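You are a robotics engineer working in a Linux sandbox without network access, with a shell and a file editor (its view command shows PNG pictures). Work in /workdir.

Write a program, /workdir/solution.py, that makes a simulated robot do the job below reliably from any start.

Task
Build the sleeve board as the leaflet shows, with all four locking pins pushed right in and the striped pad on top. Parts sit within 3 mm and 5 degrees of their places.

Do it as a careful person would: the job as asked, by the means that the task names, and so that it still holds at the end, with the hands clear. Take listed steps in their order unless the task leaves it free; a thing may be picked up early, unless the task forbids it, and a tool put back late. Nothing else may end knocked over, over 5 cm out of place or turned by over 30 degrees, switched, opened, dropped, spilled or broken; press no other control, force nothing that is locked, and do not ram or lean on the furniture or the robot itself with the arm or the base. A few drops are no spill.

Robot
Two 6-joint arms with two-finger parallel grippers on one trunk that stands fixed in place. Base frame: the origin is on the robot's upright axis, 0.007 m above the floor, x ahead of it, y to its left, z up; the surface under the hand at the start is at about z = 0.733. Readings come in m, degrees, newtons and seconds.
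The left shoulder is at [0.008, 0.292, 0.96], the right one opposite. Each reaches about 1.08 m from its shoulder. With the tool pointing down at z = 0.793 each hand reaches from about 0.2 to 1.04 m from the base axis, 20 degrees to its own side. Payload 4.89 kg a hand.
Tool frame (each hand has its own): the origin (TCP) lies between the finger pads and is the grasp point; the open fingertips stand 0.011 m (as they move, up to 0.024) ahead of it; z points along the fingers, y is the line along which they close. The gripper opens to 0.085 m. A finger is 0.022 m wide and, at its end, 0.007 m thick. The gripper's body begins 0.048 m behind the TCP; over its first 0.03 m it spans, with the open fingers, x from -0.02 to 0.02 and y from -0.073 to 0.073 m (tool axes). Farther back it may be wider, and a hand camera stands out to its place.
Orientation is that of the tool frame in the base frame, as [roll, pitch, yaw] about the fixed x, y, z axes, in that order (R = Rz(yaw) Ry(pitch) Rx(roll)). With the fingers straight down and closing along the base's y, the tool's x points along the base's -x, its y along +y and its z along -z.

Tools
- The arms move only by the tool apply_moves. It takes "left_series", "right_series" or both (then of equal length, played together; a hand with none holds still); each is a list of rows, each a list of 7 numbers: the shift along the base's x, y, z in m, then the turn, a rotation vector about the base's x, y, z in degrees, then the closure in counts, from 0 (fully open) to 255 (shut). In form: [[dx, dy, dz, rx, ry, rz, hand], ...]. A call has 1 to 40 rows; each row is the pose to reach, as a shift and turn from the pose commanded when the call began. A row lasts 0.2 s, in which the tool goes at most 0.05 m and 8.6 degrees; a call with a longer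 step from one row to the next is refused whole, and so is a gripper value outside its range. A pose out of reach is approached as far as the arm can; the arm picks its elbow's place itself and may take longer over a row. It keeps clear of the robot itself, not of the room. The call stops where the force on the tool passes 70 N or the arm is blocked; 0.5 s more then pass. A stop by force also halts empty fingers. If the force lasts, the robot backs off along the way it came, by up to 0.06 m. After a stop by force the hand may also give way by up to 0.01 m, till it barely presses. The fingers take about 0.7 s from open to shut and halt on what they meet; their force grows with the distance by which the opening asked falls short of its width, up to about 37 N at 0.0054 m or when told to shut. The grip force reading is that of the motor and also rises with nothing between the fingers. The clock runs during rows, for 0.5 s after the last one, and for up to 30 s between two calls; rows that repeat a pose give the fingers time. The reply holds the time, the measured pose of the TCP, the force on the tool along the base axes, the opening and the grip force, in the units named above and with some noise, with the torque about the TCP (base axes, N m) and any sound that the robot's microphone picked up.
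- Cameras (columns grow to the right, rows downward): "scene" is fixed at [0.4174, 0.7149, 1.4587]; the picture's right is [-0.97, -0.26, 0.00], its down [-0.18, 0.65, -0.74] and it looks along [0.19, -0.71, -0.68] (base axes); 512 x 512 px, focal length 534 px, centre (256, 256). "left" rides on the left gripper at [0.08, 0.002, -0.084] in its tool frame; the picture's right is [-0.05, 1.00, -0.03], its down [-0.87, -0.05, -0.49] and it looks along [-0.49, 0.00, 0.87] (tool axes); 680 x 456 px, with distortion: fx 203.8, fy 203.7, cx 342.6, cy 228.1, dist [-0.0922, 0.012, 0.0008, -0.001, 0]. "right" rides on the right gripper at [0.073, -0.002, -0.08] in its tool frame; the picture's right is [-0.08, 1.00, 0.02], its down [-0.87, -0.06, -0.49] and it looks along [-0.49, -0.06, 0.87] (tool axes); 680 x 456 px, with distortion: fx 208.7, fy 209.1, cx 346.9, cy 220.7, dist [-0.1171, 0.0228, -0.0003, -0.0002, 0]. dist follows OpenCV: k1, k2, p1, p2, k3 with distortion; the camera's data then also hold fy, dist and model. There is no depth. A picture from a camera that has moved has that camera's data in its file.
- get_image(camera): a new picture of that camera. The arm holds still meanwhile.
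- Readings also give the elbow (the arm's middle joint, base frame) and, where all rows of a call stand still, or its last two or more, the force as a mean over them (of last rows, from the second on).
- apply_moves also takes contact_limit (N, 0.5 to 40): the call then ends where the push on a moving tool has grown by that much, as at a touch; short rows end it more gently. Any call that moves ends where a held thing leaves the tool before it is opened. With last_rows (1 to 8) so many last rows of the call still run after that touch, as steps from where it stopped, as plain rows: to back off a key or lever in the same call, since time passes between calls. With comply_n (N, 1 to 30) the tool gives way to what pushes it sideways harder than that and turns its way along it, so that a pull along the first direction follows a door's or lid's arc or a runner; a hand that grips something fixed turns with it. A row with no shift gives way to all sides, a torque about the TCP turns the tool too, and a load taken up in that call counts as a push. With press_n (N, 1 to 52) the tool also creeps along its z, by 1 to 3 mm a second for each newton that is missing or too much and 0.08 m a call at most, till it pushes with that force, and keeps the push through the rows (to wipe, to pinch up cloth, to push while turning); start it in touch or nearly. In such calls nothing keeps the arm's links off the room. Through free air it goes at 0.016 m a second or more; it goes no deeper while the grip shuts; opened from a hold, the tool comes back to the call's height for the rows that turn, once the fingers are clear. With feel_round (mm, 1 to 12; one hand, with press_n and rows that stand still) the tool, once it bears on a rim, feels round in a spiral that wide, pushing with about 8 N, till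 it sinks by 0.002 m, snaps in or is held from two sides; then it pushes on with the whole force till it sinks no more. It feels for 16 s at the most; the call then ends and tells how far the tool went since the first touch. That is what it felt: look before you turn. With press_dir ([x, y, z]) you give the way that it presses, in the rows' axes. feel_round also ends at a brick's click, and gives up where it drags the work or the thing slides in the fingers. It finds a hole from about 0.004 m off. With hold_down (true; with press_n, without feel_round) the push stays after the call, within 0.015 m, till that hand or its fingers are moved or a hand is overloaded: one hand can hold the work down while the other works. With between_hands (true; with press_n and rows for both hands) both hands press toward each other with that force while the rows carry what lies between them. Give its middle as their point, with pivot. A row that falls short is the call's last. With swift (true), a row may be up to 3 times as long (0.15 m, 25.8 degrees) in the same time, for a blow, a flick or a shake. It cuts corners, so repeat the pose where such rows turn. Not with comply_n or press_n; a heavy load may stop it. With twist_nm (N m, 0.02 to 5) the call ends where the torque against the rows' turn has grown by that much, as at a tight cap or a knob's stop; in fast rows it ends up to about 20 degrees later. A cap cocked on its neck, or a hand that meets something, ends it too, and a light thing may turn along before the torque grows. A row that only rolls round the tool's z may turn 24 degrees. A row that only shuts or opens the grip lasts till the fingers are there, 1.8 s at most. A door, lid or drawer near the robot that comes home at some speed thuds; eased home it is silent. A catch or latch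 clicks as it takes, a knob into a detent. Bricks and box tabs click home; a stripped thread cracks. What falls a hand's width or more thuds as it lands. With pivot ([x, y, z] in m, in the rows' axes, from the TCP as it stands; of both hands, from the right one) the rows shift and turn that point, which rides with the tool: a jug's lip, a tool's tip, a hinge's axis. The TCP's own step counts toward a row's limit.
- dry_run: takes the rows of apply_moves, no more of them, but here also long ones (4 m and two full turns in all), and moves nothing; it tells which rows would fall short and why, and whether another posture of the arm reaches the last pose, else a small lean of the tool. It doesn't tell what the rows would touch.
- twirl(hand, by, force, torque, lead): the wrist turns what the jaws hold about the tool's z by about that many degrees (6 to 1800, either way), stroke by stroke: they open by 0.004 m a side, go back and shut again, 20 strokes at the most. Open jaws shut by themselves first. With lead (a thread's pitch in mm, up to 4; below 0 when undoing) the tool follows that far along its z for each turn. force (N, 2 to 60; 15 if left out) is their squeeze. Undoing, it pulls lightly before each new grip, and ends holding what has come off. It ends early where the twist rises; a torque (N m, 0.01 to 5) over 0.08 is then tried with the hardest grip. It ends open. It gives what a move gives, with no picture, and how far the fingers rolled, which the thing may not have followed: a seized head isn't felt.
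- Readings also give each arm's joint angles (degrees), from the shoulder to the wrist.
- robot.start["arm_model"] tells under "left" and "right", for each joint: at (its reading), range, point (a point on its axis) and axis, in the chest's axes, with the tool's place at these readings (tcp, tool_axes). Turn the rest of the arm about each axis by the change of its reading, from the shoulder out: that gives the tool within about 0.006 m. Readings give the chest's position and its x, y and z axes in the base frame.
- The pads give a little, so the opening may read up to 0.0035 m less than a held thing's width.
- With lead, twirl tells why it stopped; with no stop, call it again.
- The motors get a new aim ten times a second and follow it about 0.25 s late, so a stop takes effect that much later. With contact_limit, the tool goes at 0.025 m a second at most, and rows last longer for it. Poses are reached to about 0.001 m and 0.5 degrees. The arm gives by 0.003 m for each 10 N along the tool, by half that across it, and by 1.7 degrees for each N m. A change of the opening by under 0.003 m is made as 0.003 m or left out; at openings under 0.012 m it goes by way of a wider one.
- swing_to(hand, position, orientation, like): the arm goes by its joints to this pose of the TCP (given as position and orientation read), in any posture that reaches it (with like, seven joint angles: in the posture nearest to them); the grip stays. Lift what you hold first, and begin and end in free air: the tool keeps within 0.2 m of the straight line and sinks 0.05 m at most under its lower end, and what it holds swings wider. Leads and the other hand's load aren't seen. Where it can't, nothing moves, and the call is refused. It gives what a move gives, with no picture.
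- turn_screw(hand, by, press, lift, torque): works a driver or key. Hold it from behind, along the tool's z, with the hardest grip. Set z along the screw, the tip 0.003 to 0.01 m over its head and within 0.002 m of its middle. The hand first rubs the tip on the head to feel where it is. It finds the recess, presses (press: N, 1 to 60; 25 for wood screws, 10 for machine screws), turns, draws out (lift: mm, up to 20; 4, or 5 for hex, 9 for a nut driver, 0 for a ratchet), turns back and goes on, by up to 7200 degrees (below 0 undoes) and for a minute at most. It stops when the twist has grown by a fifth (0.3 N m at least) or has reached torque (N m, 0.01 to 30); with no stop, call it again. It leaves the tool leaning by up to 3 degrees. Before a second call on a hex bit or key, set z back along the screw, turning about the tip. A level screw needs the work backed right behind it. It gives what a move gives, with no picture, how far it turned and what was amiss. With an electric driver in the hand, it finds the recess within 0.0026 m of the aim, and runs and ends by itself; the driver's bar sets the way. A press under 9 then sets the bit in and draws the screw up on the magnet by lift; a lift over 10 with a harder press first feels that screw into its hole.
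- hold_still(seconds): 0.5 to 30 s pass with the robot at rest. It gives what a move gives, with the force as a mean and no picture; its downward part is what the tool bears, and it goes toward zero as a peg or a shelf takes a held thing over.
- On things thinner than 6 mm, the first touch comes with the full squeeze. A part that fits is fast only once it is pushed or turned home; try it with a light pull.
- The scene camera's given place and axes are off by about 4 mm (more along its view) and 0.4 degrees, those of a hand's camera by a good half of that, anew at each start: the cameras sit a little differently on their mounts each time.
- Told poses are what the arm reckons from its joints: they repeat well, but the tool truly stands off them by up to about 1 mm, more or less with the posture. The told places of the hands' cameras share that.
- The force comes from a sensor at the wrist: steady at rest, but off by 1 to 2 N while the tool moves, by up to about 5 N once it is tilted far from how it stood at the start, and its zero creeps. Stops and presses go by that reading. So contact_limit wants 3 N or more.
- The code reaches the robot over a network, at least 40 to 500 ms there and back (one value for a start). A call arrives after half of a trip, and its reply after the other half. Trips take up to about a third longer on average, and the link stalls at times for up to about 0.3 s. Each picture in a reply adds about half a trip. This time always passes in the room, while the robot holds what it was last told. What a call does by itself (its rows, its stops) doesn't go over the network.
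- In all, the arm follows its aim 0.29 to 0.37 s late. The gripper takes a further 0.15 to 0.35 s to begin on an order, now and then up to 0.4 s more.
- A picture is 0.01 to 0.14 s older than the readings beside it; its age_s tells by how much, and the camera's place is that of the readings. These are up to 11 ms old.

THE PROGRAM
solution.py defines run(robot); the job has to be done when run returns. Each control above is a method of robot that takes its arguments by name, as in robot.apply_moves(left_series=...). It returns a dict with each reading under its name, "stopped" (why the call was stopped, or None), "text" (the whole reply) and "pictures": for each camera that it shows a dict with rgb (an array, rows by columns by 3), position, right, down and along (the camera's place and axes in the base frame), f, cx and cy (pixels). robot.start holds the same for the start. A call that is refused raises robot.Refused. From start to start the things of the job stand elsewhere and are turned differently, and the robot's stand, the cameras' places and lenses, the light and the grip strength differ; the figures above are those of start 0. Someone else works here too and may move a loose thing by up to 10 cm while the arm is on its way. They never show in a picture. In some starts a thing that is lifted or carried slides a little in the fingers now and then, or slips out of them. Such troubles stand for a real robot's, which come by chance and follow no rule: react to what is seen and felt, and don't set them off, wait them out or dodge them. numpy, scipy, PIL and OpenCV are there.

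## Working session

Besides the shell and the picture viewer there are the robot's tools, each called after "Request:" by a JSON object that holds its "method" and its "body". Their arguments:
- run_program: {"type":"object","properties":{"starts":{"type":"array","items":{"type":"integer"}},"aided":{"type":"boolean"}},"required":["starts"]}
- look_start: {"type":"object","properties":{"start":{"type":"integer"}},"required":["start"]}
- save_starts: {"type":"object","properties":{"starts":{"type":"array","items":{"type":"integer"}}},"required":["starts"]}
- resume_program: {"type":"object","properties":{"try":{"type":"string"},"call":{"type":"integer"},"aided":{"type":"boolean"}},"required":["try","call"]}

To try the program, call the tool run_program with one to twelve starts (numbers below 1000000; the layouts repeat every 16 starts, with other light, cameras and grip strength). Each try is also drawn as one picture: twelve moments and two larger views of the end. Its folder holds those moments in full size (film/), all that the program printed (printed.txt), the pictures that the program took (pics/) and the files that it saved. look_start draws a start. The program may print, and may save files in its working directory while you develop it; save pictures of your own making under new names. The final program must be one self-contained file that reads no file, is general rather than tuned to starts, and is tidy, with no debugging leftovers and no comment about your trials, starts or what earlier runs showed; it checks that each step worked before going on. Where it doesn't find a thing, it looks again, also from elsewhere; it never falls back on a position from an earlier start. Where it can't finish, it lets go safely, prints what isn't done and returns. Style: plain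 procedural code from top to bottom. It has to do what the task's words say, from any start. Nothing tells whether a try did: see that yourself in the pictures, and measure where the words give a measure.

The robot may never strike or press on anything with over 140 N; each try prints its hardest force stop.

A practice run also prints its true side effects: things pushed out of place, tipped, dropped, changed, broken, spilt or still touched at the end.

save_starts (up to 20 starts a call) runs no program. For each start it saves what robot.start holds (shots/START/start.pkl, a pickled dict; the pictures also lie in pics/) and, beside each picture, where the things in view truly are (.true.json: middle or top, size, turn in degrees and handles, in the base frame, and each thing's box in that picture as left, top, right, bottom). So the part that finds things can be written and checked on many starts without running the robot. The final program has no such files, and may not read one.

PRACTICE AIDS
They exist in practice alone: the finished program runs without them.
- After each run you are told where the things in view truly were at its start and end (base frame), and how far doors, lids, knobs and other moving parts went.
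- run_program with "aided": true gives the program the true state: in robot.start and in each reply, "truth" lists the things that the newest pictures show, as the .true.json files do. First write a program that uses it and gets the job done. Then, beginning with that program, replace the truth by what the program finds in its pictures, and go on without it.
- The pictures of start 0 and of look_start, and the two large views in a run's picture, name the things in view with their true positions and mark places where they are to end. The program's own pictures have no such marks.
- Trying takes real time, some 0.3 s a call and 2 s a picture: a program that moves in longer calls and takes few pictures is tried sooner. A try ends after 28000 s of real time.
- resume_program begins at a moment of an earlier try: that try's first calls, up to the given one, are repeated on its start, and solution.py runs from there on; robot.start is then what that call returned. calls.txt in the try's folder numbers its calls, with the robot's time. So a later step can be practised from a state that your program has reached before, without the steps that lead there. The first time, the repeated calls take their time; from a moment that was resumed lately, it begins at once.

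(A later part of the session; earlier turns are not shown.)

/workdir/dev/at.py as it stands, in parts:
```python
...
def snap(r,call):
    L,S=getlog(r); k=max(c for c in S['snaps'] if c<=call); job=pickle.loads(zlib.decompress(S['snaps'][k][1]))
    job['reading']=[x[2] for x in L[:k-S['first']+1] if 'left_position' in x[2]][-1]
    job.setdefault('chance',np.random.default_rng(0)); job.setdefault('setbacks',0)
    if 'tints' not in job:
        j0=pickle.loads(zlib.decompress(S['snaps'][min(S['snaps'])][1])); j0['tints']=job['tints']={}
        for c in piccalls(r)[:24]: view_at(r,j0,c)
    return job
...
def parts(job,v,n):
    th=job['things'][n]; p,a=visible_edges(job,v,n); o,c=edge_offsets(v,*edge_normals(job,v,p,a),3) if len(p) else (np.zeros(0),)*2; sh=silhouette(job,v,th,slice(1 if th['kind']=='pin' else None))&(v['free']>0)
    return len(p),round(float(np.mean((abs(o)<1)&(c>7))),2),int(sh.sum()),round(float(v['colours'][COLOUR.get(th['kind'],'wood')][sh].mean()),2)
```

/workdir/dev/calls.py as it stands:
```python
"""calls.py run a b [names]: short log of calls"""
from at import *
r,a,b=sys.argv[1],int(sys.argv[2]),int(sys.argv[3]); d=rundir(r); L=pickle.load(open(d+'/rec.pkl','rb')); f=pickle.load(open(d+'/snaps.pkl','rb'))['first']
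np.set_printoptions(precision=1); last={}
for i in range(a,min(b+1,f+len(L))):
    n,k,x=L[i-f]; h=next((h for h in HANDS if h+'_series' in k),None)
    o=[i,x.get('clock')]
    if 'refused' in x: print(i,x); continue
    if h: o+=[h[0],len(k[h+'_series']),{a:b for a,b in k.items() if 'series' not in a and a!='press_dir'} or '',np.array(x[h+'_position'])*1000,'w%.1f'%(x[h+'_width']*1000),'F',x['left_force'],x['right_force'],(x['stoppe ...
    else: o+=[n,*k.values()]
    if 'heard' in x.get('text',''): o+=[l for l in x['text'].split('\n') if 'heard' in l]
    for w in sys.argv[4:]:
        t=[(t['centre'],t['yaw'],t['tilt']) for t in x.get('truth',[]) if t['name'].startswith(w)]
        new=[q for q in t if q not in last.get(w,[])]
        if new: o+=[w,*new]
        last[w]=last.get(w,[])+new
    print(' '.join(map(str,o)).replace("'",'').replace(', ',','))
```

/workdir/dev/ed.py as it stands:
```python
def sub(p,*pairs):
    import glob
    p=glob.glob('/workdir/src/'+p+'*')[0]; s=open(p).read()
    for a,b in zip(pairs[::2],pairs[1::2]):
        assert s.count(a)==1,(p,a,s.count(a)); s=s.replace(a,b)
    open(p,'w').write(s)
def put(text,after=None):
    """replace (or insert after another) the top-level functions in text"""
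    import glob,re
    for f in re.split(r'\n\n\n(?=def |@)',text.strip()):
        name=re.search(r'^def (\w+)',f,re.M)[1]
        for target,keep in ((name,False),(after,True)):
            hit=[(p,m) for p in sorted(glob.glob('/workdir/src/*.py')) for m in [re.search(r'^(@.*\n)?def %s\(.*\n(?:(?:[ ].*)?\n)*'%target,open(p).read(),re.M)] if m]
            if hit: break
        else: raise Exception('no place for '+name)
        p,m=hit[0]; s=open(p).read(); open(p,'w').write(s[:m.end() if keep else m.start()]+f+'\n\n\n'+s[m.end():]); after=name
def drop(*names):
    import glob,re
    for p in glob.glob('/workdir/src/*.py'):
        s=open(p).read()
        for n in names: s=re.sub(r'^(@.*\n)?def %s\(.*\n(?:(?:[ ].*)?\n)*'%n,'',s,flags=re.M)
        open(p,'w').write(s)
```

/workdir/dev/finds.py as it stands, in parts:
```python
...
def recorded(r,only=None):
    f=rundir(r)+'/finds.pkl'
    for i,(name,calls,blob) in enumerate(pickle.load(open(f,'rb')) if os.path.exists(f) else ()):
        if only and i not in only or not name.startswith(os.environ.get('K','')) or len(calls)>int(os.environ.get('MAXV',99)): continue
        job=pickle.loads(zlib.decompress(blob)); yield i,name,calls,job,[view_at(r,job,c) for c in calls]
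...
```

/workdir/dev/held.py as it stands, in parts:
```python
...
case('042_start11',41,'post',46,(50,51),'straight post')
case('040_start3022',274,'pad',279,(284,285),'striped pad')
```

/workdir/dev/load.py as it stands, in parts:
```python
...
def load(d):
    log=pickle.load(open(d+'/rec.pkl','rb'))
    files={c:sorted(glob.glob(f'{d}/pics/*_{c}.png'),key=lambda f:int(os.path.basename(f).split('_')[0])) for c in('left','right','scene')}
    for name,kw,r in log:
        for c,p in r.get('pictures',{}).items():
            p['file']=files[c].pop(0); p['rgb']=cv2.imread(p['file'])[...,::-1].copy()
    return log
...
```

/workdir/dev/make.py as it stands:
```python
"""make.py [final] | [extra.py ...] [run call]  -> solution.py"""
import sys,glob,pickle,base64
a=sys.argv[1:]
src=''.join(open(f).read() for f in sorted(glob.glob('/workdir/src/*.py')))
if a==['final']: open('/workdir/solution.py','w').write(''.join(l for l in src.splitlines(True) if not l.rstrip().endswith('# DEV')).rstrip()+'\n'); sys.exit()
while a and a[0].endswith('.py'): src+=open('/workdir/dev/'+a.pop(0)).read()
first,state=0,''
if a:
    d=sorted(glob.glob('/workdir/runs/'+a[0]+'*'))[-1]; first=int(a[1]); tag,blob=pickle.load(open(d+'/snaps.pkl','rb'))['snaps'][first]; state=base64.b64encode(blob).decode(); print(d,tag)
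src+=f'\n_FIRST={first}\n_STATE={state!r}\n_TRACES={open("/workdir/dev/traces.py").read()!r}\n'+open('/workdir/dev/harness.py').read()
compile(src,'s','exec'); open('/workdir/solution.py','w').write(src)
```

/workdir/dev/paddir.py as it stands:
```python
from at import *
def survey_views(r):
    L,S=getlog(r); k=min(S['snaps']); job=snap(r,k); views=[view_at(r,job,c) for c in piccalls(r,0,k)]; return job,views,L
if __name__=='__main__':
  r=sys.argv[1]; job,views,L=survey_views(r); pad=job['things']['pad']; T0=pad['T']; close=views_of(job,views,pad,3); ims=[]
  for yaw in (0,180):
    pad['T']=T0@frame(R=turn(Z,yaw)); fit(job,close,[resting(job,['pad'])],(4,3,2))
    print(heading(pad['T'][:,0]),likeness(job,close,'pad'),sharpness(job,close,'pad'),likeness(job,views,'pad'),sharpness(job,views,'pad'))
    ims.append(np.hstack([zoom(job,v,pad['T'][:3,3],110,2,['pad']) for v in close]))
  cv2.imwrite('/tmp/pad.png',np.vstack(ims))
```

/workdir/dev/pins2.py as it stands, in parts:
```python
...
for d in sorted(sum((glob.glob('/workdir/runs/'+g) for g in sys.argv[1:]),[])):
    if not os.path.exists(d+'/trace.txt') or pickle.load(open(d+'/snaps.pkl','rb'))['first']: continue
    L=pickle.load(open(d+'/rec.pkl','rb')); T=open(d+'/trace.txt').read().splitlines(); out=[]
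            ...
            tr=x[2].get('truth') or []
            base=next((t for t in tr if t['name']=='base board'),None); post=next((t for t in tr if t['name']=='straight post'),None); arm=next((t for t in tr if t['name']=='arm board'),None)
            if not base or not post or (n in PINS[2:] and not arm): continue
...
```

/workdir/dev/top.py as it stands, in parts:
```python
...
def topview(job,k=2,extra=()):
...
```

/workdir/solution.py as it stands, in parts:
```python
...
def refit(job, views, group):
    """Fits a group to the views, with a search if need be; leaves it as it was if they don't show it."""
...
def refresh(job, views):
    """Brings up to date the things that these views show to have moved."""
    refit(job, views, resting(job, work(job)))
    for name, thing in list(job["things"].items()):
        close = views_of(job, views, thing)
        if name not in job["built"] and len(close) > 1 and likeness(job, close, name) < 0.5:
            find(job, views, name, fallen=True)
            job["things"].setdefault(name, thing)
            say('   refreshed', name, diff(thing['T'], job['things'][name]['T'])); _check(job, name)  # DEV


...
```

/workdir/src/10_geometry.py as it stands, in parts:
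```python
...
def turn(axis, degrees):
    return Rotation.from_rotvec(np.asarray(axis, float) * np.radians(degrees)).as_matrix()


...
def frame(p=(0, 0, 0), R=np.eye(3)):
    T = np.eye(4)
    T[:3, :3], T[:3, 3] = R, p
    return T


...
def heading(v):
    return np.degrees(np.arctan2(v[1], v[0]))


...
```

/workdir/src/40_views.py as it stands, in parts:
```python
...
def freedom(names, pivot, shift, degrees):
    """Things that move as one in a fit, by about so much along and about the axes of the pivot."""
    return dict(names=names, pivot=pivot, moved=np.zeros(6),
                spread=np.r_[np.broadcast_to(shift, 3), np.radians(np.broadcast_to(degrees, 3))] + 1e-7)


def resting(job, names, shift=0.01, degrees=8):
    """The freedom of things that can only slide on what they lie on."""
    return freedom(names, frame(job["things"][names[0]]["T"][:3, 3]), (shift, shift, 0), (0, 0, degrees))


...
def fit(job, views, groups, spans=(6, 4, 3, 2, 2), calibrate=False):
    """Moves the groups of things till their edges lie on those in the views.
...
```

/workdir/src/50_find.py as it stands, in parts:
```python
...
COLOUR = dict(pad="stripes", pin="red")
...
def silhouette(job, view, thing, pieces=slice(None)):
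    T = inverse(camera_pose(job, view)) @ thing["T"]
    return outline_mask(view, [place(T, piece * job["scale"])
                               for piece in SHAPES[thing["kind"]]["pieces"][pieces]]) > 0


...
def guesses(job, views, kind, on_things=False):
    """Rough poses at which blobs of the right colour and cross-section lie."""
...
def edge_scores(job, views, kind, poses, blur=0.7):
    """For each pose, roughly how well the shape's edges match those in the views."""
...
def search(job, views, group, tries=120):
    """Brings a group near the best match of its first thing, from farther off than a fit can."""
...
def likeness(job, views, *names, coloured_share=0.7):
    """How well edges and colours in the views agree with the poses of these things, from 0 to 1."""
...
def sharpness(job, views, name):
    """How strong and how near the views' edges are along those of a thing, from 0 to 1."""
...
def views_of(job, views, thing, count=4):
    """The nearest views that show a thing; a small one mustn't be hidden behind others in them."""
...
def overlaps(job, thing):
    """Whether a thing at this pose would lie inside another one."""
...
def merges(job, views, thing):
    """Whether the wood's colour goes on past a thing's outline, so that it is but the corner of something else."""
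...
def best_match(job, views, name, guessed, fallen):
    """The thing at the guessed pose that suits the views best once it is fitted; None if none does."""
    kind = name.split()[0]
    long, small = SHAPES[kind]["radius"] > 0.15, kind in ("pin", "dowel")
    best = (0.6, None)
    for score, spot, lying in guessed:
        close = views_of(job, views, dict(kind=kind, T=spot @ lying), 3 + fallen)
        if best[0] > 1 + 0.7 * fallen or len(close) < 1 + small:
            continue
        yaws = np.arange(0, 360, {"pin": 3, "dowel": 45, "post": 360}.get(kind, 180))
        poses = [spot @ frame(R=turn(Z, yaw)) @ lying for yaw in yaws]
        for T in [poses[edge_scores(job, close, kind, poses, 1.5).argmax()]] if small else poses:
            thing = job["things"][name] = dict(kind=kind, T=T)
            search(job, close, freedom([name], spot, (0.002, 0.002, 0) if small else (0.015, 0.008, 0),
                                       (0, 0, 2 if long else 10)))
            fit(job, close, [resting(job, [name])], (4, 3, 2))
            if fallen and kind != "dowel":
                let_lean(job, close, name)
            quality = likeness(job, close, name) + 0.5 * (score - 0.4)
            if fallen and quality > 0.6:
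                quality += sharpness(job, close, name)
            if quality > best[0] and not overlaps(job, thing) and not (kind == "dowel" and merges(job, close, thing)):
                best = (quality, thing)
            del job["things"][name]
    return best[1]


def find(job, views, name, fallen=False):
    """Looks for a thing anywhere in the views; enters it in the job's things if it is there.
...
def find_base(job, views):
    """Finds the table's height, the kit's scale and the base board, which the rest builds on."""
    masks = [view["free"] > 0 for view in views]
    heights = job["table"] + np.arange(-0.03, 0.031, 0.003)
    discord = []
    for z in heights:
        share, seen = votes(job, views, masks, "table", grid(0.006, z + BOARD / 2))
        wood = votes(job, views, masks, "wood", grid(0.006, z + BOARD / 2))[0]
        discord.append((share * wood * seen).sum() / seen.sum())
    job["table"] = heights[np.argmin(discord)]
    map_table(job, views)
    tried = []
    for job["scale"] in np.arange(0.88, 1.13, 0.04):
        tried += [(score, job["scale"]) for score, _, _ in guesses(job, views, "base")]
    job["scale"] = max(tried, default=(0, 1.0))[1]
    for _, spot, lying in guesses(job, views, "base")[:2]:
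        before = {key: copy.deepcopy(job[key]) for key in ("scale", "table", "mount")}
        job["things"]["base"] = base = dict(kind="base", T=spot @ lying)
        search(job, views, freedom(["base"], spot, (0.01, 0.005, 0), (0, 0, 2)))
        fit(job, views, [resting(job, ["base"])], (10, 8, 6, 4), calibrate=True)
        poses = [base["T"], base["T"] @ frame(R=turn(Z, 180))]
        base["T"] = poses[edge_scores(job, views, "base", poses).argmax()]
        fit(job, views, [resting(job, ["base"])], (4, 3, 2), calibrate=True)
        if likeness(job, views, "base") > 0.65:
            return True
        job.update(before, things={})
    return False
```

View /tmp/pad.png

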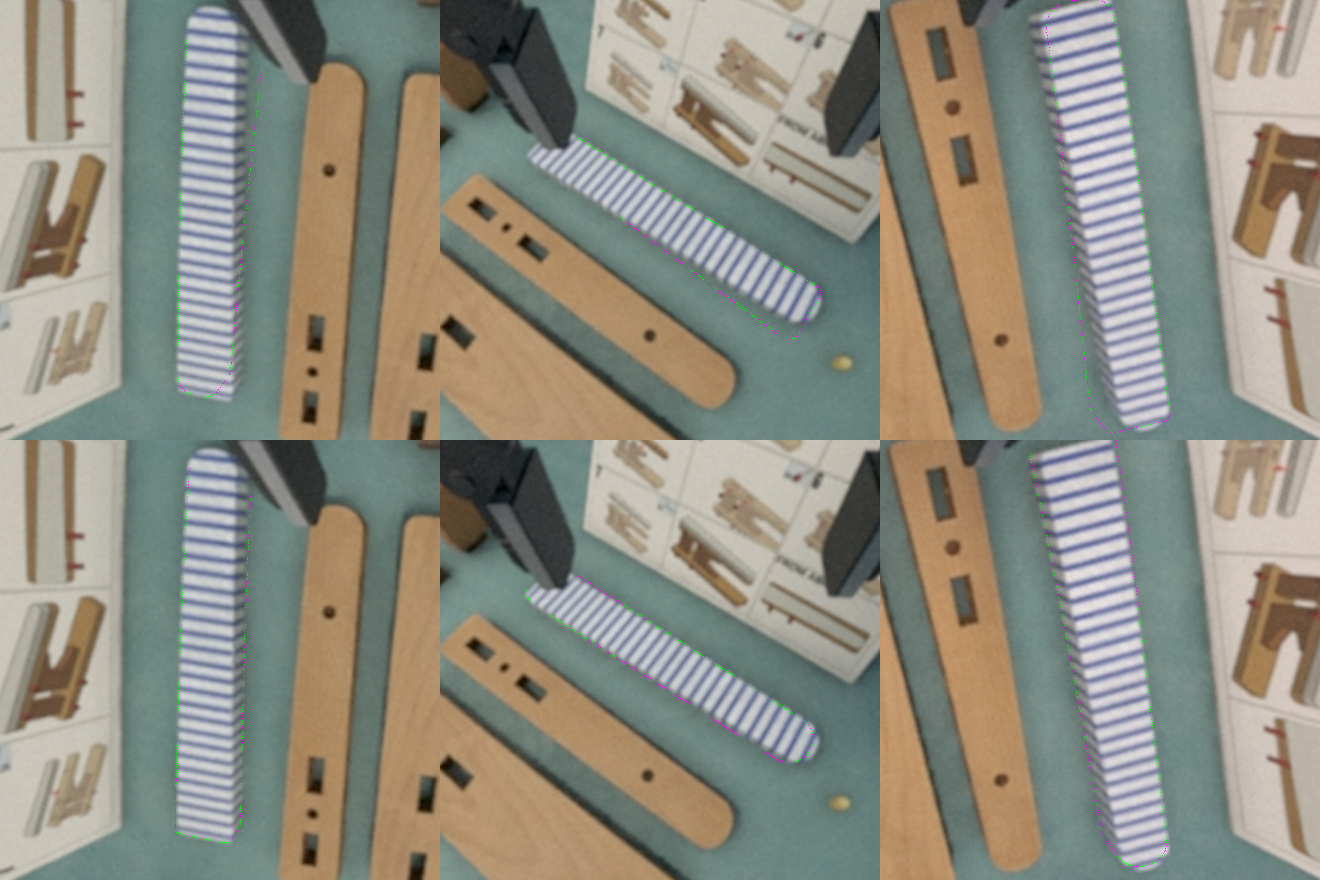

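```bash
cd /workdir/dev; export OPENBLAS_NUM_THREADS=1; python3 - <<'E'
from ed import *
put('''
def coverage(job, views, thing):
    """How nearly a thing's silhouette and the blob of its colour round it are the same, from 0 to 1."""
    both = either = 0
    for view in views:
        inner, blob = silhouette(job, view, thing), view["colours"][COLOUR.get(thing["kind"], "wood")]
        near = ndimage.maximum_filter(inner, 15) & (view["free"] > 0)
        both, either = both + (inner & blob)[near].sum(), either + (inner | blob)[near].sum()
    return both / max(either, 1)
''', after='sharpness')
E
cat > paddir2.py <<'E'
from paddir import *
seen=set()
for d in sorted(glob.glob('/workdir/runs/0[234]*'))[::-1]:
    n=d.split('start')[1]
    if n in seen or int(n)%2!=int(sys.argv[1]) or not os.path.exists(d+'/snaps.pkl'): continue
    S=pickle.load(open(d+'/snaps.pkl','rb'))
    if S['first'] or not S['snaps']: continue
    seen.add(n); r=d.split('/')[-1]; job,views,L=survey_views(r); row=[]
    for name,tn in (('pad','striped pad'),('arm','arm board'),('base','base board')):
        if name not in job['things']: row.append('none'); continue
        yaw=[t for x in L[:45] for t in x[2].get('truth',[]) if t['name']==tn][0]['yaw']
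        th=job['things'][name]; T0=th['T']; wrong=np.cos(np.radians(heading(T0[:,0])-yaw))<0; close=views_of(job,views,th,3 if name!='base' else 12); m=[]
        for f in (180*wrong,180-180*wrong):
            th['T']=T0@frame(R=turn(Z,f))
            if name=='base': m.append([edge_scores(job,close,'base',[th['T']])[0]/100]); continue
            search(job,close,freedom([name],th['T'],(.015,.008,0),(0,0,2))); c0=coverage(job,close,th); fit(job,close,[resting(job,[name])],(4,3,2))
            m.append([likeness(job,close,name)]+([coverage(job,close,th),c0] if name=='pad' else []))
        th['T']=T0; row.append('%s%s %s %s'%(name,'*'*int(wrong),np.rint(100*np.array(m[0])).astype(int),np.rint(100*np.subtract(*m)).astype(int)))
    print(n,*row,flush=True)
E
(timeout 560 python3 paddir2.py 0 > /tmp/pd0.txt 2>&1 & timeout 560 python3 paddir2.py 1 > /tmp/pd1.txt 2>&1; wait); cat /tmp/pd0.txt /tmp/pd1.txt | tr -d '[]' | tr -s ' '
```

```text
3008 pad 82 94 95 32 11 12 arm 97 42 base 19 3
186 pad 86 95 95 27 11 11 arm 98 40 base 20 3
3000 pad 85 94 94 42 9 10 arm 98 42 base 19 3
3022 pad* 69 95 96 15 11 11 arm 97 46 base 20 3
3004 pad 83 95 95 13 10 9 arm 96 40 base 18 3
166 pad 73 91 92 29 7 8 arm 97 36 base 19 3
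162 pad 81 87 88 30 3 5 arm 98 38 base 19 3
170 pad 85 95 94 39 9 8 arm 97 47 base 20 3
164 pad 77 90 91 24 6 8 arm 90 38 base 20 3
148 pad 87 90 92 37 7 9 arm 95 39 base 20 3
144 pad 85 93 92 38 10 10 arm 98 40 base 18 3
60 pad 75 93 95 13 10 10 arm 98 44 base 19 3
120 pad 85 91 91 35 8 9 arm 97 41 base 19 3
110 pad 76 96 97 35 10 12 arm 97 44 base 19 3
48 pad 82 92 92 39 10 11 arm 94 42 base 19 3
66 pad 77 84 85 27 3 5 arm 96 42 base 20 3
42 pad 82 92 93 38 7 8 arm 99 43 base 19 3
26 pad 86 90 91 42 6 8 arm 97 40 base 20 3
2006 pad 73 96 96 20 11 11 arm 98 42 base 18 3
28 pad 88 92 93 20 9 7 arm 97 44 base 20 3
4 pad 76 90 92 29 1 6 arm 93 41 base 21 3
14 pad 77 91 92 32 7 9 arm 97 45 base 20 3
6 pad 79 93 94 35 8 11 arm 98 38 base 19 3
163 pad 78 95 96 42 8 11 arm 97 41 base 20 3
11 pad 80 91 91 40 6 6 arm 97 45 base 20 3
161 pad 85 93 92 31 6 7 arm 98 47 base 20 3
3005 pad 81 92 93 34 6 10 arm 87 41 base 19 3
3001 pad 78 93 94 21 9 9 arm 91 40 base 20 3
3035 pad 82 91 91 36 5 7 arm 97 38 base 19 3
3029 pad 84 87 88 18 9 8 arm 94 42 base 20 3
3015 pad 82 93 93 35 5 6 arm 99 52 base 20 4
3007 pad 83 93 93 40 5 7 arm 98 46 base 20 3
165 pad 86 91 91 34 9 9 arm 94 39 base 20 3
149 pad 88 90 90 32 8 6 arm 95 43 base 20 3
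145 pad 86 94 93 36 8 9 arm 97 47 base 19 3
57 pad 81 95 94 11 10 8 arm 95 42 base 19 3
55 pad 84 95 96 39 8 10 arm 96 40 base 19 3
131 pad 82 93 94 31 7 10 arm 92 44 base 20 3
111 pad 86 95 94 44 9 9 arm 98 44 base 20 3
109 pad 82 93 95 32 7 10 arm 88 37 base 18 3
1003 pad 80 95 95 34 10 9 arm 97 40 base 20 3
5 pad 85 92 93 38 8 10 arm 93 41 base 19 3
1 pad 83 96 97 42 9 10 arm 92 40 base 19 3
15 pad 86 94 97 42 7 11 arm 98 39 base 19 3
13 pad 86 94 95 31 7 10 arm 86 36 base 18 3
9 pad 81 92 92 12 10 7 arm 92 37 base 19 3
3 pad 81 95 96 43 8 11 arm 92 41 base 20 3
```

```bash
cd /workdir/dev; export OPENBLAS_NUM_THREADS=1; python3 - <<'E'
from ed import *
sub('50','''    best = (0.6, None)
''','''    best = (-np.inf, None)
''','''            if fallen and quality > 0.6:
                quality += sharpness(job, close, name)
            if quality > best[0] and not overlaps(job, thing) and not (kind == "dowel" and merges(job, close, thing)):
                best = (quality, thing)
''','''            if quality > 0.6 and not overlaps(job, thing) and not (kind == "dowel" and merges(job, close, thing)):
                if fallen:
                    quality += sharpness(job, close, name)
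                if kind == "pad":
                    quality += 3 * (coverage(job, close, thing) - 0.95)
                best = max(best, (quality, thing), key=lambda option: option[0])
''')
E
cat > paddir3.py <<'E'
from paddir import *
seen=set()
for d in sorted(glob.glob('/workdir/runs/0[34]*'))[::-1]:
    n=d.split('start')[1]
    if n in seen or int(n)%2!=int(sys.argv[1]) or not os.path.exists(d+'/snaps.pkl'): continue
    S=pickle.load(open(d+'/snaps.pkl','rb'))
    if S['first'] or not S['snaps']: continue
    seen.add(n); r=d.split('/')[-1]; job,views,L=survey_views(r); t=[t for x in L[:45] for t in x[2].get('truth',[]) if t['name']=='striped pad'][0]
    if not find(job,views,'pad'): print(n,'NONE',end='; '); continue
    T=job['things']['pad']['T']; print('%s %.0f %.0f'%(n,abs((heading(T[:,0])-t['yaw']+180)%360-180),1000*np.linalg.norm(T[:2,3]-t['centre'][:2])),end='; ',flush=True)
E
(timeout 560 python3 paddir3.py 0 > /tmp/pd0.txt 2>&1 & timeout 560 python3 paddir3.py 1 > /tmp/pd1.txt 2>&1; wait); cat /tmp/pd0.txt /tmp/pd1.txt; echo; head -3 finds.py
```

```text
3008 0 2; 186 1 0; 3000 0 1; 3022 0 1; 3004 0 2; 166 1 1; 162 0 2; 170 0 1; 164 0 2; 148 0 2; 144 0 2; 60 0 1; 163 0 1; 11 0 1; 161 0 1; 3005 0 2; 3001 0 0; 3035 0 1; 3029 0 1; 3015 0 2; 3007 0 1; 165 0 1; 149 0 1; 145 0 2; 57 0 0; 55 0 1; 131 1 1; 
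"""finds.py run[:i,j] ...: replays recorded searches for fallen parts"""
from at import *
import time
```

```bash
cd /workdir/dev; export OPENBLAS_NUM_THREADS=1; sed -n 4,30p finds.py | cut -c1-220; grep -l "found pad" ../runs/0[34]*/trace.txt ../runs/029*/trace.txt | cut -d/ -f3 | tr '\n' ' '
```

```text
t1.say=lambda *a:None
def recorded(r,only=None):
    f=rundir(r)+'/finds.pkl'
    for i,(name,calls,blob) in enumerate(pickle.load(open(f,'rb')) if os.path.exists(f) else ()):
        if only and i not in only or not name.startswith(os.environ.get('K','')) or len(calls)>int(os.environ.get('MAXV',99)): continue
        job=pickle.loads(zlib.decompress(blob)); yield i,name,calls,job,[view_at(r,job,c) for c in calls]
def truth_of(job,vs,name):
    k=name.split()[0]; others=[middle_of(job,n) for n,t in job['things'].items() if t['kind']==k and n!=name]
    ts=[t for v in vs for t in v['truth'] or () if KIND.get(t['name'])==k and all(np.linalg.norm(m-t['centre'])>.012 for m in others)]
    return ts
if __name__=='__main__':
  ims=[]
  for a in sys.argv[1:]:
    r,_,only=os.path.basename(a).partition(':')
    for i,name,calls,job,vs in recorded(r,only and eval(only+',')):
        t0=time.time(); ts=truth_of(job,vs,name); ok=find(job,vs,name,True); o=[r[9:],i,name,calls[-1],len(vs),'%ds'%(time.time()-t0)]
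        if ok:
            th=job['things'][name]; c=SHAPES[th['kind']]['corners']; m=place(th['T'],(c.min(0)+c.max(0))/2*job['scale']); cl=views_of(job,vs,th,3); t=min(ts,key=lambda t:np.linalg.norm(m-t['centre']),default=None)
            o+=['%.2f %.2f'%(likeness(job,cl,name),sharpness(job,cl,name)),'err',t and ((m-t['centre'])*1000).round(),'tilt',t and t['tilt'],round(angle_between(th['T'][:3,2],Z))]
        else: o+=['NOT FOUND',ts[:1] and (ts[0]['centre'],ts[0]['tilt'])]; m=np.array(ts[0]['centre']) if ts else job['lost'][name]; cl=views_of(job,vs,dict(kind="dowel",T=frame(m)),3)
        print(*o,flush=True); h=int(os.environ.get('H',33))
        ims.append(np.hstack([zoom(job,v,m,h,99//h,plain=not ok) for v in ((cl or vs)*3)[:3]]))
  ims+=[ims[0]*0]*(len(ims)%2); cv2.imwrite('/workdir/v/a.png',np.vstack([np.hstack(ims[i:i+2]) for i in range(0,len(ims),2)]))
030_start110 031_start131 031_start55 031_start57 031_start60 032_start149 037_start164 040_start3022 029_start109 
```

```bash
cd /workdir/dev; export OPENBLAS_NUM_THREADS=1; K=pad timeout 550 python3 finds.py 030_start110 031_start131 031_start55 031_start57 031_start60 032_start149 037_start164 040_start3022 2>&1 | tail -14 | cut -c1-120; cd ..; python3 dev/make.py final; awk 'length>120 {print FNR}' solution.py; python3 -c "import ast;ast.parse(open('solution.py').read())"; cp solution.py final_v1.py
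```

```text
110 1 pad 67 3 7s 0.89 0.92 err [ 0.  1. -0.] tilt 0 0
131 7 pad 367 3 19s 0.92 0.90 err [ 1. -1.  0.] tilt 0 0
55 5 pad 373 3 8s 0.89 0.88 err [ 0. -1.  0.] tilt 0 0
57 1 pad 191 3 12s 0.30 0.53 err [ 1.  3. -1.] tilt 0 0
57 3 pad 248 3 12s 0.17 0.42 err [  1. -16.  -1.] tilt 0 0
60 1 pad 275 3 11s 0.96 0.94 err [-1.  0.  1.] tilt 0 0
149 1 pad 81 3 7s 0.89 0.86 err [ 0. -1. -1.] tilt 0 0
164 2 pad 280 3 8s 0.74 0.79 err [ 1.  1. -0.] tilt 0 0
164 3 pad 292 3 6s 0.85 0.86 err [-0. -0. -0.] tilt 0 0
3022 2 pad 297 3 9s 0.92 0.89 err [1. 0. 0.] tilt 0 0
```

```bash
cd /workdir/dev; export OPENBLAS_NUM_THREADS=1; grep -n -A1 -E "(found|refreshed) pad" ../runs/031_start57/trace.txt | cut -c1-120; K=pad H=99 python3 finds.py 031_start57 | cut -c1-100; python3 - <<'E'
from finds import *
for i,name,calls,job,vs in recorded('031_start57',(1,3)):
    g=guesses(job,vs,'pad',True); print([round(float(x[0]),2) for x in g]); find(job,vs,'pad',True); print([parts(job,v,'pad') for v in vs])
E
```

```text
97:191    found pad 3 [845.5 -27.7 741.2] [ 0.  -0.  57.3]
98:191    refreshed pad [-3.4  1.1 -0. ] [-0.  -0.  -0.1]
99-191    ERR pad [ 1.7  2.9 -0.8] -97 0
--
137:248    found pad 3 [845.8 -28.9 741.2] [ 0.   0.  57.3]
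138:248    refreshed pad [1.1 0.4 0. ] [0.  0.  0.4]
139-248    ERR pad [ 2.   1.8 -0.8] -97 0
57 1 pad 191 3 15s 0.30 0.53 err [ 1.  3. -1.] tilt 0 0
57 3 pad 248 3 15s 0.17 0.42 err [  1. -16.  -1.] tilt 0 0
[0.48, 0.45, 0.33, 0.31, 0.29, 0.29]
[(75, 0.48, 11627, 0.75), (33, 0.88, 2343, 0.03), (237, 0.3, 8453, 0.84)]
[0.54, 0.44, 0.33, 0.33]
[(263, 0.18, 20247, 0.81), (111, 0.18, 4284, 0.28), (263, 0.16, 20662, 0.73)]
```

View /workdir/v/a.png

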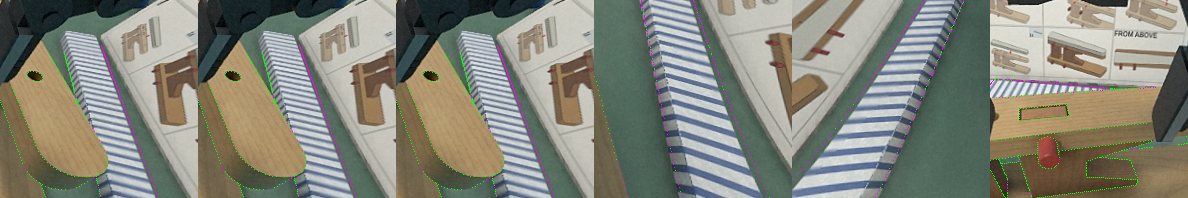

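```bash
cd /workdir/dev; export OPENBLAS_NUM_THREADS=1; python3 - <<'E'
from finds import *
_c=t1.coverage
def cov(job,views,th):
    c=_c(job,views,th); print('  ',len(views),th['T'][:3,3]*1000,round(heading(th['T'][:,0])),'like %.2f sharp %.2f cov %.2f'%(likeness(job,views,'pad'),sharpness(job,views,'pad'),c)); return c
t1.coverage=cov
for i,name,calls,job,vs in recorded('031_start57',(1,3)):
    th=job['things'].get('pad')
    if th: print('old',th['T'][:3,3]*1000,len(views_of(job,vs,th)),[parts(job,v,'pad') for v in vs])
    find(job,vs,'pad',True)
E
```

```text
old [839.17 -32.3  730.53] 2 [(74, 0.49, 11790, 0.74), (35, 0.71, 2319, 0.03), (238, 0.33, 8626, 0.83)]
   2 [838.87 -23.32 730.53] 81 like 0.65 sharp 0.76 cov 0.61
   2 [840.44 -28.83 730.52] -97 like 0.76 sharp 0.84 cov 0.66
   2 [840.8  -29.85 730.53] -97 like 0.77 sharp 0.82 cov 0.66
old [840.7  -29.09 730.52] 3 [(250, 0.54, 18206, 0.83), (104, 0.57, 4273, 0.27), (277, 0.25, 22625, 0.73)]
   3 [840.68 -25.26 730.52] 86 like 0.56 sharp 0.66 cov 0.60
   3 [840.05 -47.54 730.52] -97 like 0.63 sharp 0.73 cov 0.63
   3 [943.54 -52.55 730.52] 88 like 0.57 sharp 0.72 cov 0.47
```

```bash
cd /workdir/dev; export OPENBLAS_NUM_THREADS=1; python3 - <<'E'
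from ed import *
sub('70','''        if name not in job["built"] and len(close) > 1 and likeness(job, close, name) < 0.5:
''','''        doubtful = name not in job["built"] and len(close) > 1 and likeness(job, close, name) < 0.5
        if doubtful and not refit(job, close, resting(job, [name], 0.001, 1)):
''')
E
python3 - <<'E'
from finds import *
t1.say=print
for i,name,calls,job,vs in recorded('031_start57',(1,3)):
    print(refit(job,views_of(job,vs,job['things']['pad']),resting(job,['pad'],.001,1)))
E
cd ..; python3 dev/make.py final; cp solution.py final_v1.py
```

```text
   refit pad 2 [np.float64(0.71), np.float64(0.69)] [-1.16 -0.32 -0.  ] [ 0.   -0.   -0.01]
True
   refit pad 3 [np.float64(0.78), np.float64(0.73)] [-0.65  0.9  -0.  ] [ 0.   -0.    0.23]
True
```

Request:
{"method": "run_program", "body": {"starts": [4001,4002,4003,4004]}}

```text
start 4001: the program ran to its end; ended at 734 s after 276 calls; force stops 0; side effects: none; picture: runs/043_start4001/film.png
truly, at the start (base frame, m): base board middle [0.473, 0.058, 0.761], turned -106.0 degrees; straight post middle [0.452, 0.304, 0.809], turned -112.0 degrees; knee post middle [0.814, 0.333, 0.765], turned -107.0 degrees; arm board middle [0.682, 0.036, 0.759], turned -96.0 degrees; locking pin middle [0.412, -0.221, 0.766], turned -63.0 degrees; locking pin middle [0.433, -0.264, 0.766], turned -63.0 degrees; locking pin middle [0.455, -0.307, 0.766], turned -63.0 degrees; locking pin middle [0.477, -0.35, 0.766], turned -63.0 degrees; dowel middle [0.673, -0.302, 0.762], turned 60.0 degrees; dowel middle [0.618, -0.228, 0.762], turned 172.0 degrees; striped pad middle [0.614, 0.116, 0.759], turned -94.0 degrees; pin rest middle [0.445, -0.285, 0.759], turned -63.0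 degrees; post holder middle [0.581, 0.484, 0.762], turned -107.0 degrees; tape measure middle [0.882, -0.463, 0.783], turned -131.0 degrees; sleeve board leaflet middle [0.874, 0.004, 0.876], turned -99.0 degrees
truly, at the end (base frame, m): base board middle [0.474, 0.055, 0.761], turned -107.0 degrees; straight post middle [0.515, 0.189, 0.813], turned -107.0 degrees; knee post middle [0.481, 0.078, 0.813], turned -107.0 degrees; arm board middle [0.474, 0.056, 0.863], turned -107.0 degrees; locking pin middle [0.484, 0.113, 0.864], turned -107.0 degrees; locking pin middle [0.506, 0.192, 0.864], turned -107.0 degrees; locking pin middle [0.468, 0.118, 0.762], turned -107.0 degrees; locking pin middle [0.491, 0.196, 0.763], turned -106.0 degrees; striped pad middle [0.474, 0.056, 0.883], turned -107.0 degrees; pin rest middle [0.446, -0.286, 0.759], turned -65.0 degrees; post holder middle [0.581, 0.484, 0.762], turned -107.0 degrees
the sleeve board is built

start 4002: the program ran to its end; ended at 2818 s after 976 calls; force stops 0; side effects: none; picture: runs/043_start4002/film.png
truly, at the start (base frame, m): base board middle [0.74, -0.002, 0.753], turned -80.0 degrees; straight post middle [0.652, 0.239, 0.805], turned 179.0 degrees; knee post middle [0.74, 0.569, 0.758], turned -112.0 degrees; arm board middle [0.872, -0.018, 0.752], turned -88.0 degrees; locking pin middle [0.709, -0.278, 0.759], turned -87.0 degrees; locking pin middle [0.713, -0.329, 0.759], turned -87.0 degrees; locking pin middle [0.716, -0.38, 0.759], turned -87.0 degrees; locking pin middle [0.719, -0.432, 0.759], turned -87.0 degrees; dowel middle [0.856, -0.398, 0.755], turned -102.0 degrees; dowel middle [0.83, -0.362, 0.755], turned 48.0 degrees; striped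 pad middle [0.952, 0.041, 0.752], turned -90.0 degrees; pin rest middle [0.715, -0.355, 0.752], turned -87.0 degrees; post holder middle [0.746, 0.374, 0.754], turned -93.0 degrees
truly, at the end (base frame, m): base board middle [0.742, 0.002, 0.753], turned -80.0 degrees; straight post middle [0.717, 0.149, 0.809], turned 100.0 degrees; knee post middle [0.738, 0.026, 0.809], turned -81.0 degrees; arm board middle [0.741, 0.002, 0.863], turned -81.0 degrees; locking pin middle [0.692, 0.144, 0.755], turned -80.0 degrees; locking pin middle [0.706, 0.058, 0.755], turned -80.0 degrees; locking pin middle [0.724, 0.062, 0.862], turned -80.0 degrees; locking pin middle [0.708, 0.148, 0.862], turned -80.0 degrees; striped pad middle [0.741, 0.002, 0.883], turned -81.0 degrees
dowel 1 is nowhere to be seen
dowel 1 is nowhere to be seen
dowel 1 is nowhere to be seen
dowel 1 is nowhere to be seen
dowel 1 is nowhere to be seen
dowel 1 is nowhere to be seen
dowel 1 is nowhere to be seen
dowel 1 is nowhere to be seen
the sleeve board is built

start 4003: the program ran to its end; ended at 889 s after 322 calls; force stops 0; side effects: none; picture: runs/043_start4003/film.png
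truly, at the start (base frame, m): base board middle [0.687, -0.016, 0.752], turned -96.0 degrees; straight post middle [0.884, 0.296, 0.8], turned -71.0 degrees; knee post middle [0.565, 0.287, 0.756], turned 69.0 degrees; arm board middle [0.942, 0.052, 0.75], turned 91.0 degrees; locking pin middle [0.703, -0.318, 0.757], turned -77.0 degrees; locking pin middle [0.713, -0.364, 0.757], turned -77.0 degrees; locking pin middle [0.724, -0.41, 0.757], turned -77.0 degrees; locking pin middle [0.734, -0.457, 0.757], turned -77.0 degrees; dowel middle [0.687, -0.233, 0.753], turned 150.0 degrees; striped pad middle [0.833, 0.017, 0.75], turned -88.0 degrees; pin rest middle [0.719, -0.387, 0.75], turned -77.0 degrees; post holder middle [0.715, 0.387, 0.753], turned -127.0 degrees
truly, at the end (base frame, m): base board middle [0.691, -0.016, 0.752], turned -94.0 degrees; straight post middle [0.701, 0.122, 0.803], turned -95.0 degrees; knee post middle [0.692, 0.007, 0.803], turned -95.0 degrees; arm board middle [0.69, -0.015, 0.853], turned -95.0 degrees; locking pin middle [0.671, 0.043, 0.753], turned -94.0 degrees; locking pin middle [0.688, 0.042, 0.853], turned -94.0 degrees; locking pin middle [0.693, 0.122, 0.852], turned -95.0 degrees; locking pin middle [0.677, 0.123, 0.754], turned -94.0 degrees; striped pad middle [0.689, -0.015, 0.872], turned -95.0 degrees
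the sleeve board is built

start 4004: the program ran to its end; ended at 1172 s after 363 calls; force stops 0; side effects: none; picture: runs/043_start4004/film.png
truly, at the start (base frame, m): base board middle [0.751, 0.05, 0.749], turned -87.0 degrees; straight post middle [0.653, 0.352, 0.799], turned 9.0 degrees; knee post middle [0.947, 0.512, 0.793], turned 99.0 degrees; arm board middle [0.865, 0.078, 0.747], turned -92.0 degrees; locking pin middle [0.768, -0.201, 0.754], turned -127.0 degrees; locking pin middle [0.737, -0.241, 0.754], turned -127.0 degrees; locking pin middle [0.707, -0.28, 0.754], turned -127.0 degrees; locking pin middle [0.677, -0.32, 0.754], turned -127.0 degrees; dowel middle [0.863, -0.283, 0.75], turned 173.0 degrees; dowel middle [0.806, -0.434, 0.75], turned -40.0 degrees; striped pad middle [0.985, -0.051, 0.747], turned -79.0 degrees; pin rest middle [0.723, -0.261, 0.747], turned -127.0 degrees; post holder middle [0.766, 0.47, 0.75], turned -108.0 degrees
truly, at the end (base frame, m): base board middle [0.753, 0.05, 0.749], turned -88.0 degrees; straight post middle [0.749, 0.195, 0.803], turned -89.0 degrees; knee post middle [0.752, 0.074, 0.803], turned -89.0 degrees; arm board middle [0.752, 0.05, 0.855], turned -89.0 degrees; locking pin middle [0.723, 0.194, 0.751], turned -88.0 degrees; locking pin middle [0.726, 0.109, 0.75], turned -88.0 degrees; locking pin middle [0.74, 0.195, 0.854], turned -88.0 degrees; locking pin middle [0.743, 0.11, 0.854], turned -89.0 degrees; dowel middle [0.75, 0.153, 0.865], turned -179.0 degrees; dowel middle [0.755, -0.05, 0.865], turned -37.0 degrees; striped pad middle [0.984, -0.051, 0.747], turned -78.0 degrees
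no hand can take pad
no hand can take pad
no hand can take pad
no hand can take pad
no hand can take pad
no hand can take pad
no hand can take pad
no hand can take pad
no hand can take pad
no hand can take pad
not done, or not seen to be home: pad
```

```bash
cd /workdir; python3 dev/make.py
```

```text
(no output)
```

Request:
{"method": "run_program", "body": {"starts": [4002,4004], "aided": true}}

```text
start 4002: the program ran to its end; ended at 711 s after 282 calls; force stops 0; side effects: none; picture: runs/044_start4002/film.png
truly, at the start (base frame, m): base board middle [0.74, -0.002, 0.753], turned -80.0 degrees; straight post middle [0.652, 0.239, 0.805], turned 179.0 degrees; knee post middle [0.74, 0.569, 0.758], turned -112.0 degrees; arm board middle [0.872, -0.018, 0.752], turned -88.0 degrees; locking pin middle [0.709, -0.278, 0.759], turned -87.0 degrees; locking pin middle [0.713, -0.329, 0.759], turned -87.0 degrees; locking pin middle [0.716, -0.38, 0.759], turned -87.0 degrees; locking pin middle [0.719, -0.432, 0.759], turned -87.0 degrees; dowel middle [0.856, -0.398, 0.755], turned -102.0 degrees; dowel middle [0.83, -0.362, 0.755], turned 48.0 degrees; striped pad middle [0.952, 0.041, 0.752], turned -90.0 degrees; pin rest middle [0.715, -0.355, 0.752], turned -87.0 degrees; post holder middle [0.746, 0.374, 0.754], turned -93.0 degrees
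truly, at the end (base frame, m): base board middle [0.743, 0.0, 0.753], turned -81.0 degrees; straight post middle [0.718, 0.148, 0.809], turned 99.0 degrees; knee post middle [0.738, 0.025, 0.809], turned -81.0 degrees; arm board middle [0.742, 0.001, 0.863], turned -81.0 degrees; locking pin middle [0.693, 0.143, 0.755], turned -80.0 degrees; locking pin middle [0.725, 0.06, 0.863], turned -81.0 degrees; locking pin middle [0.709, 0.146, 0.862], turned -81.0 degrees; locking pin middle [0.707, 0.057, 0.755], turned -80.0 degrees; striped pad middle [0.741, 0.001, 0.883], turned -81.0 degrees
the sleeve board is built
real 713 s, cpu 119 s

start 4004: the program ran to its end; ended at 1086 s after 362 calls; force stops 0; side effects: none; picture: runs/044_start4004/film.png
truly, at the start (base frame, m): base board middle [0.751, 0.05, 0.749], turned -87.0 degrees; straight post middle [0.653, 0.352, 0.799], turned 9.0 degrees; knee post middle [0.947, 0.512, 0.793], turned 99.0 degrees; arm board middle [0.865, 0.078, 0.747], turned -92.0 degrees; locking pin middle [0.768, -0.201, 0.754], turned -127.0 degrees; locking pin middle [0.737, -0.241, 0.754], turned -127.0 degrees; locking pin middle [0.707, -0.28, 0.754], turned -127.0 degrees; locking pin middle [0.677, -0.32, 0.754], turned -127.0 degrees; dowel middle [0.863, -0.283, 0.75], turned 173.0 degrees; dowel middle [0.806, -0.434, 0.75], turned -40.0 degrees; striped pad middle [0.985, -0.051, 0.747], turned -79.0 degrees; pin rest middle [0.723, -0.261, 0.747], turned -127.0 degrees; post holder middle [0.766, 0.47, 0.75], turned -108.0 degrees
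truly, at the end (base frame, m): base board middle [0.753, 0.05, 0.749], turned -88.0 degrees; straight post middle [0.749, 0.194, 0.803], turned -88.0 degrees; knee post middle [0.752, 0.073, 0.803], turned -89.0 degrees; arm board middle [0.752, 0.05, 0.855], turned -89.0 degrees; locking pin middle [0.723, 0.194, 0.751], turned -88.0 degrees; locking pin middle [0.726, 0.109, 0.75], turned -88.0 degrees; locking pin middle [0.743, 0.11, 0.854], turned -88.0 degrees; locking pin middle [0.74, 0.194, 0.854], turned -88.0 degrees; dowel middle [0.75, 0.152, 0.865], turned 173.0 degrees; dowel middle [0.755, -0.05, 0.865], turned -32.0 degrees; striped pad middle [0.982, -0.051, 0.747], turned -78.0 degrees
no hand can take pad
no hand can take pad
no hand can take pad
no hand can take pad
no hand can take pad
no hand can take pad
no hand can take pad
no hand can take pad
no hand can take pad
no hand can take pad
not done, or not seen to be home: pad
real 1021 s, cpu 207 s
```

```bash
cd /workdir/dev; export OPENBLAS_NUM_THREADS=1; sed -n '/>> mount pad/,$p' ../runs/044_start4004/trace.txt | head -9 | cut -c1-110; c=$(grep -m1 ">> mount pad" ../runs/044_start4004/trace.txt | cut -d' ' -f1); python3 calls.py 044_start4004 $c $((c+9)) "striped pad" | cut -c1-170; python3 - $c <<'E'
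from top import *
job=snap('044_start4004',int(sys.argv[1])); a=topview(job); b=topview(snap('037_start164',45)); im=np.hstack([a,b]); cv2.imwrite('/tmp/top.png',cv2.resize(im,None,fx=1300/im.shape[1],fy=1300/im.shape[1],interpolation=cv2.INTER_AREA))
E
```

```text
261 >> mount pad
261 SETBACK no hand can take pad
261 >> mount pad
267    refit arm 3 [np.float64(0.88)] [ 0.6 -0.1 -0. ] [-0.   0.  -0.2]
267    found pad 3 [981.1 -49.3 745.9] [-0.   0.  57.3]
272 SETBACK no hand can take pad
272 >> mount pad
278    refit arm 3 [np.float64(0.86)] [-0.  -0.4  0. ] [ 0. -0.  0.]
278    found pad 3 [979.8 -49.9 745.9] [-0.  -0.  57.3]
261 705.9 r 4  [752.4 -52.7 930.3] w0.0 F [1.2,0.5,-0.1] [0.3,0.2,0.7]  striped pad ([0.985,-0.051,0.747],-79.0,0)
262 709.7 r 7  [855.6  -2.3 945.1] w84.8 F [1.1,0.4,-0.2] [-0.7,1.3,1.1] 
263 None get_image right
264 712.4 r 5  [848.1 -48.3 946.1] w84.8 F [1.0,0.4,-0.2] [-0.1,1.8,0.9] 
265 None get_image right
266 716.6 r 13  [ 958.8 -181.2  946.1] w84.8 F [0.7,0.3,-0.2] [0.3,-0.4,0.2] 
267 None get_image right
268 728.9 r 7  [983.4 -49.7 812. ] w0.0 F [0.8,0.5,0.4] [-0.2,0.7,0.3] 
269 733.5 r 31 {contact_limit: 6} [983.6 -50.2 782.9] w0.0 F [1.1,0.7,0.6] [0.0,0.3,1.7] stopped in row 19 (rig
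270 735.1 r 3 {press_n: 15} [983.7 -50.1 782.8] w0.0 F [1.1,0.5,0.2] [-3.8,-0.3,14.2] 
```

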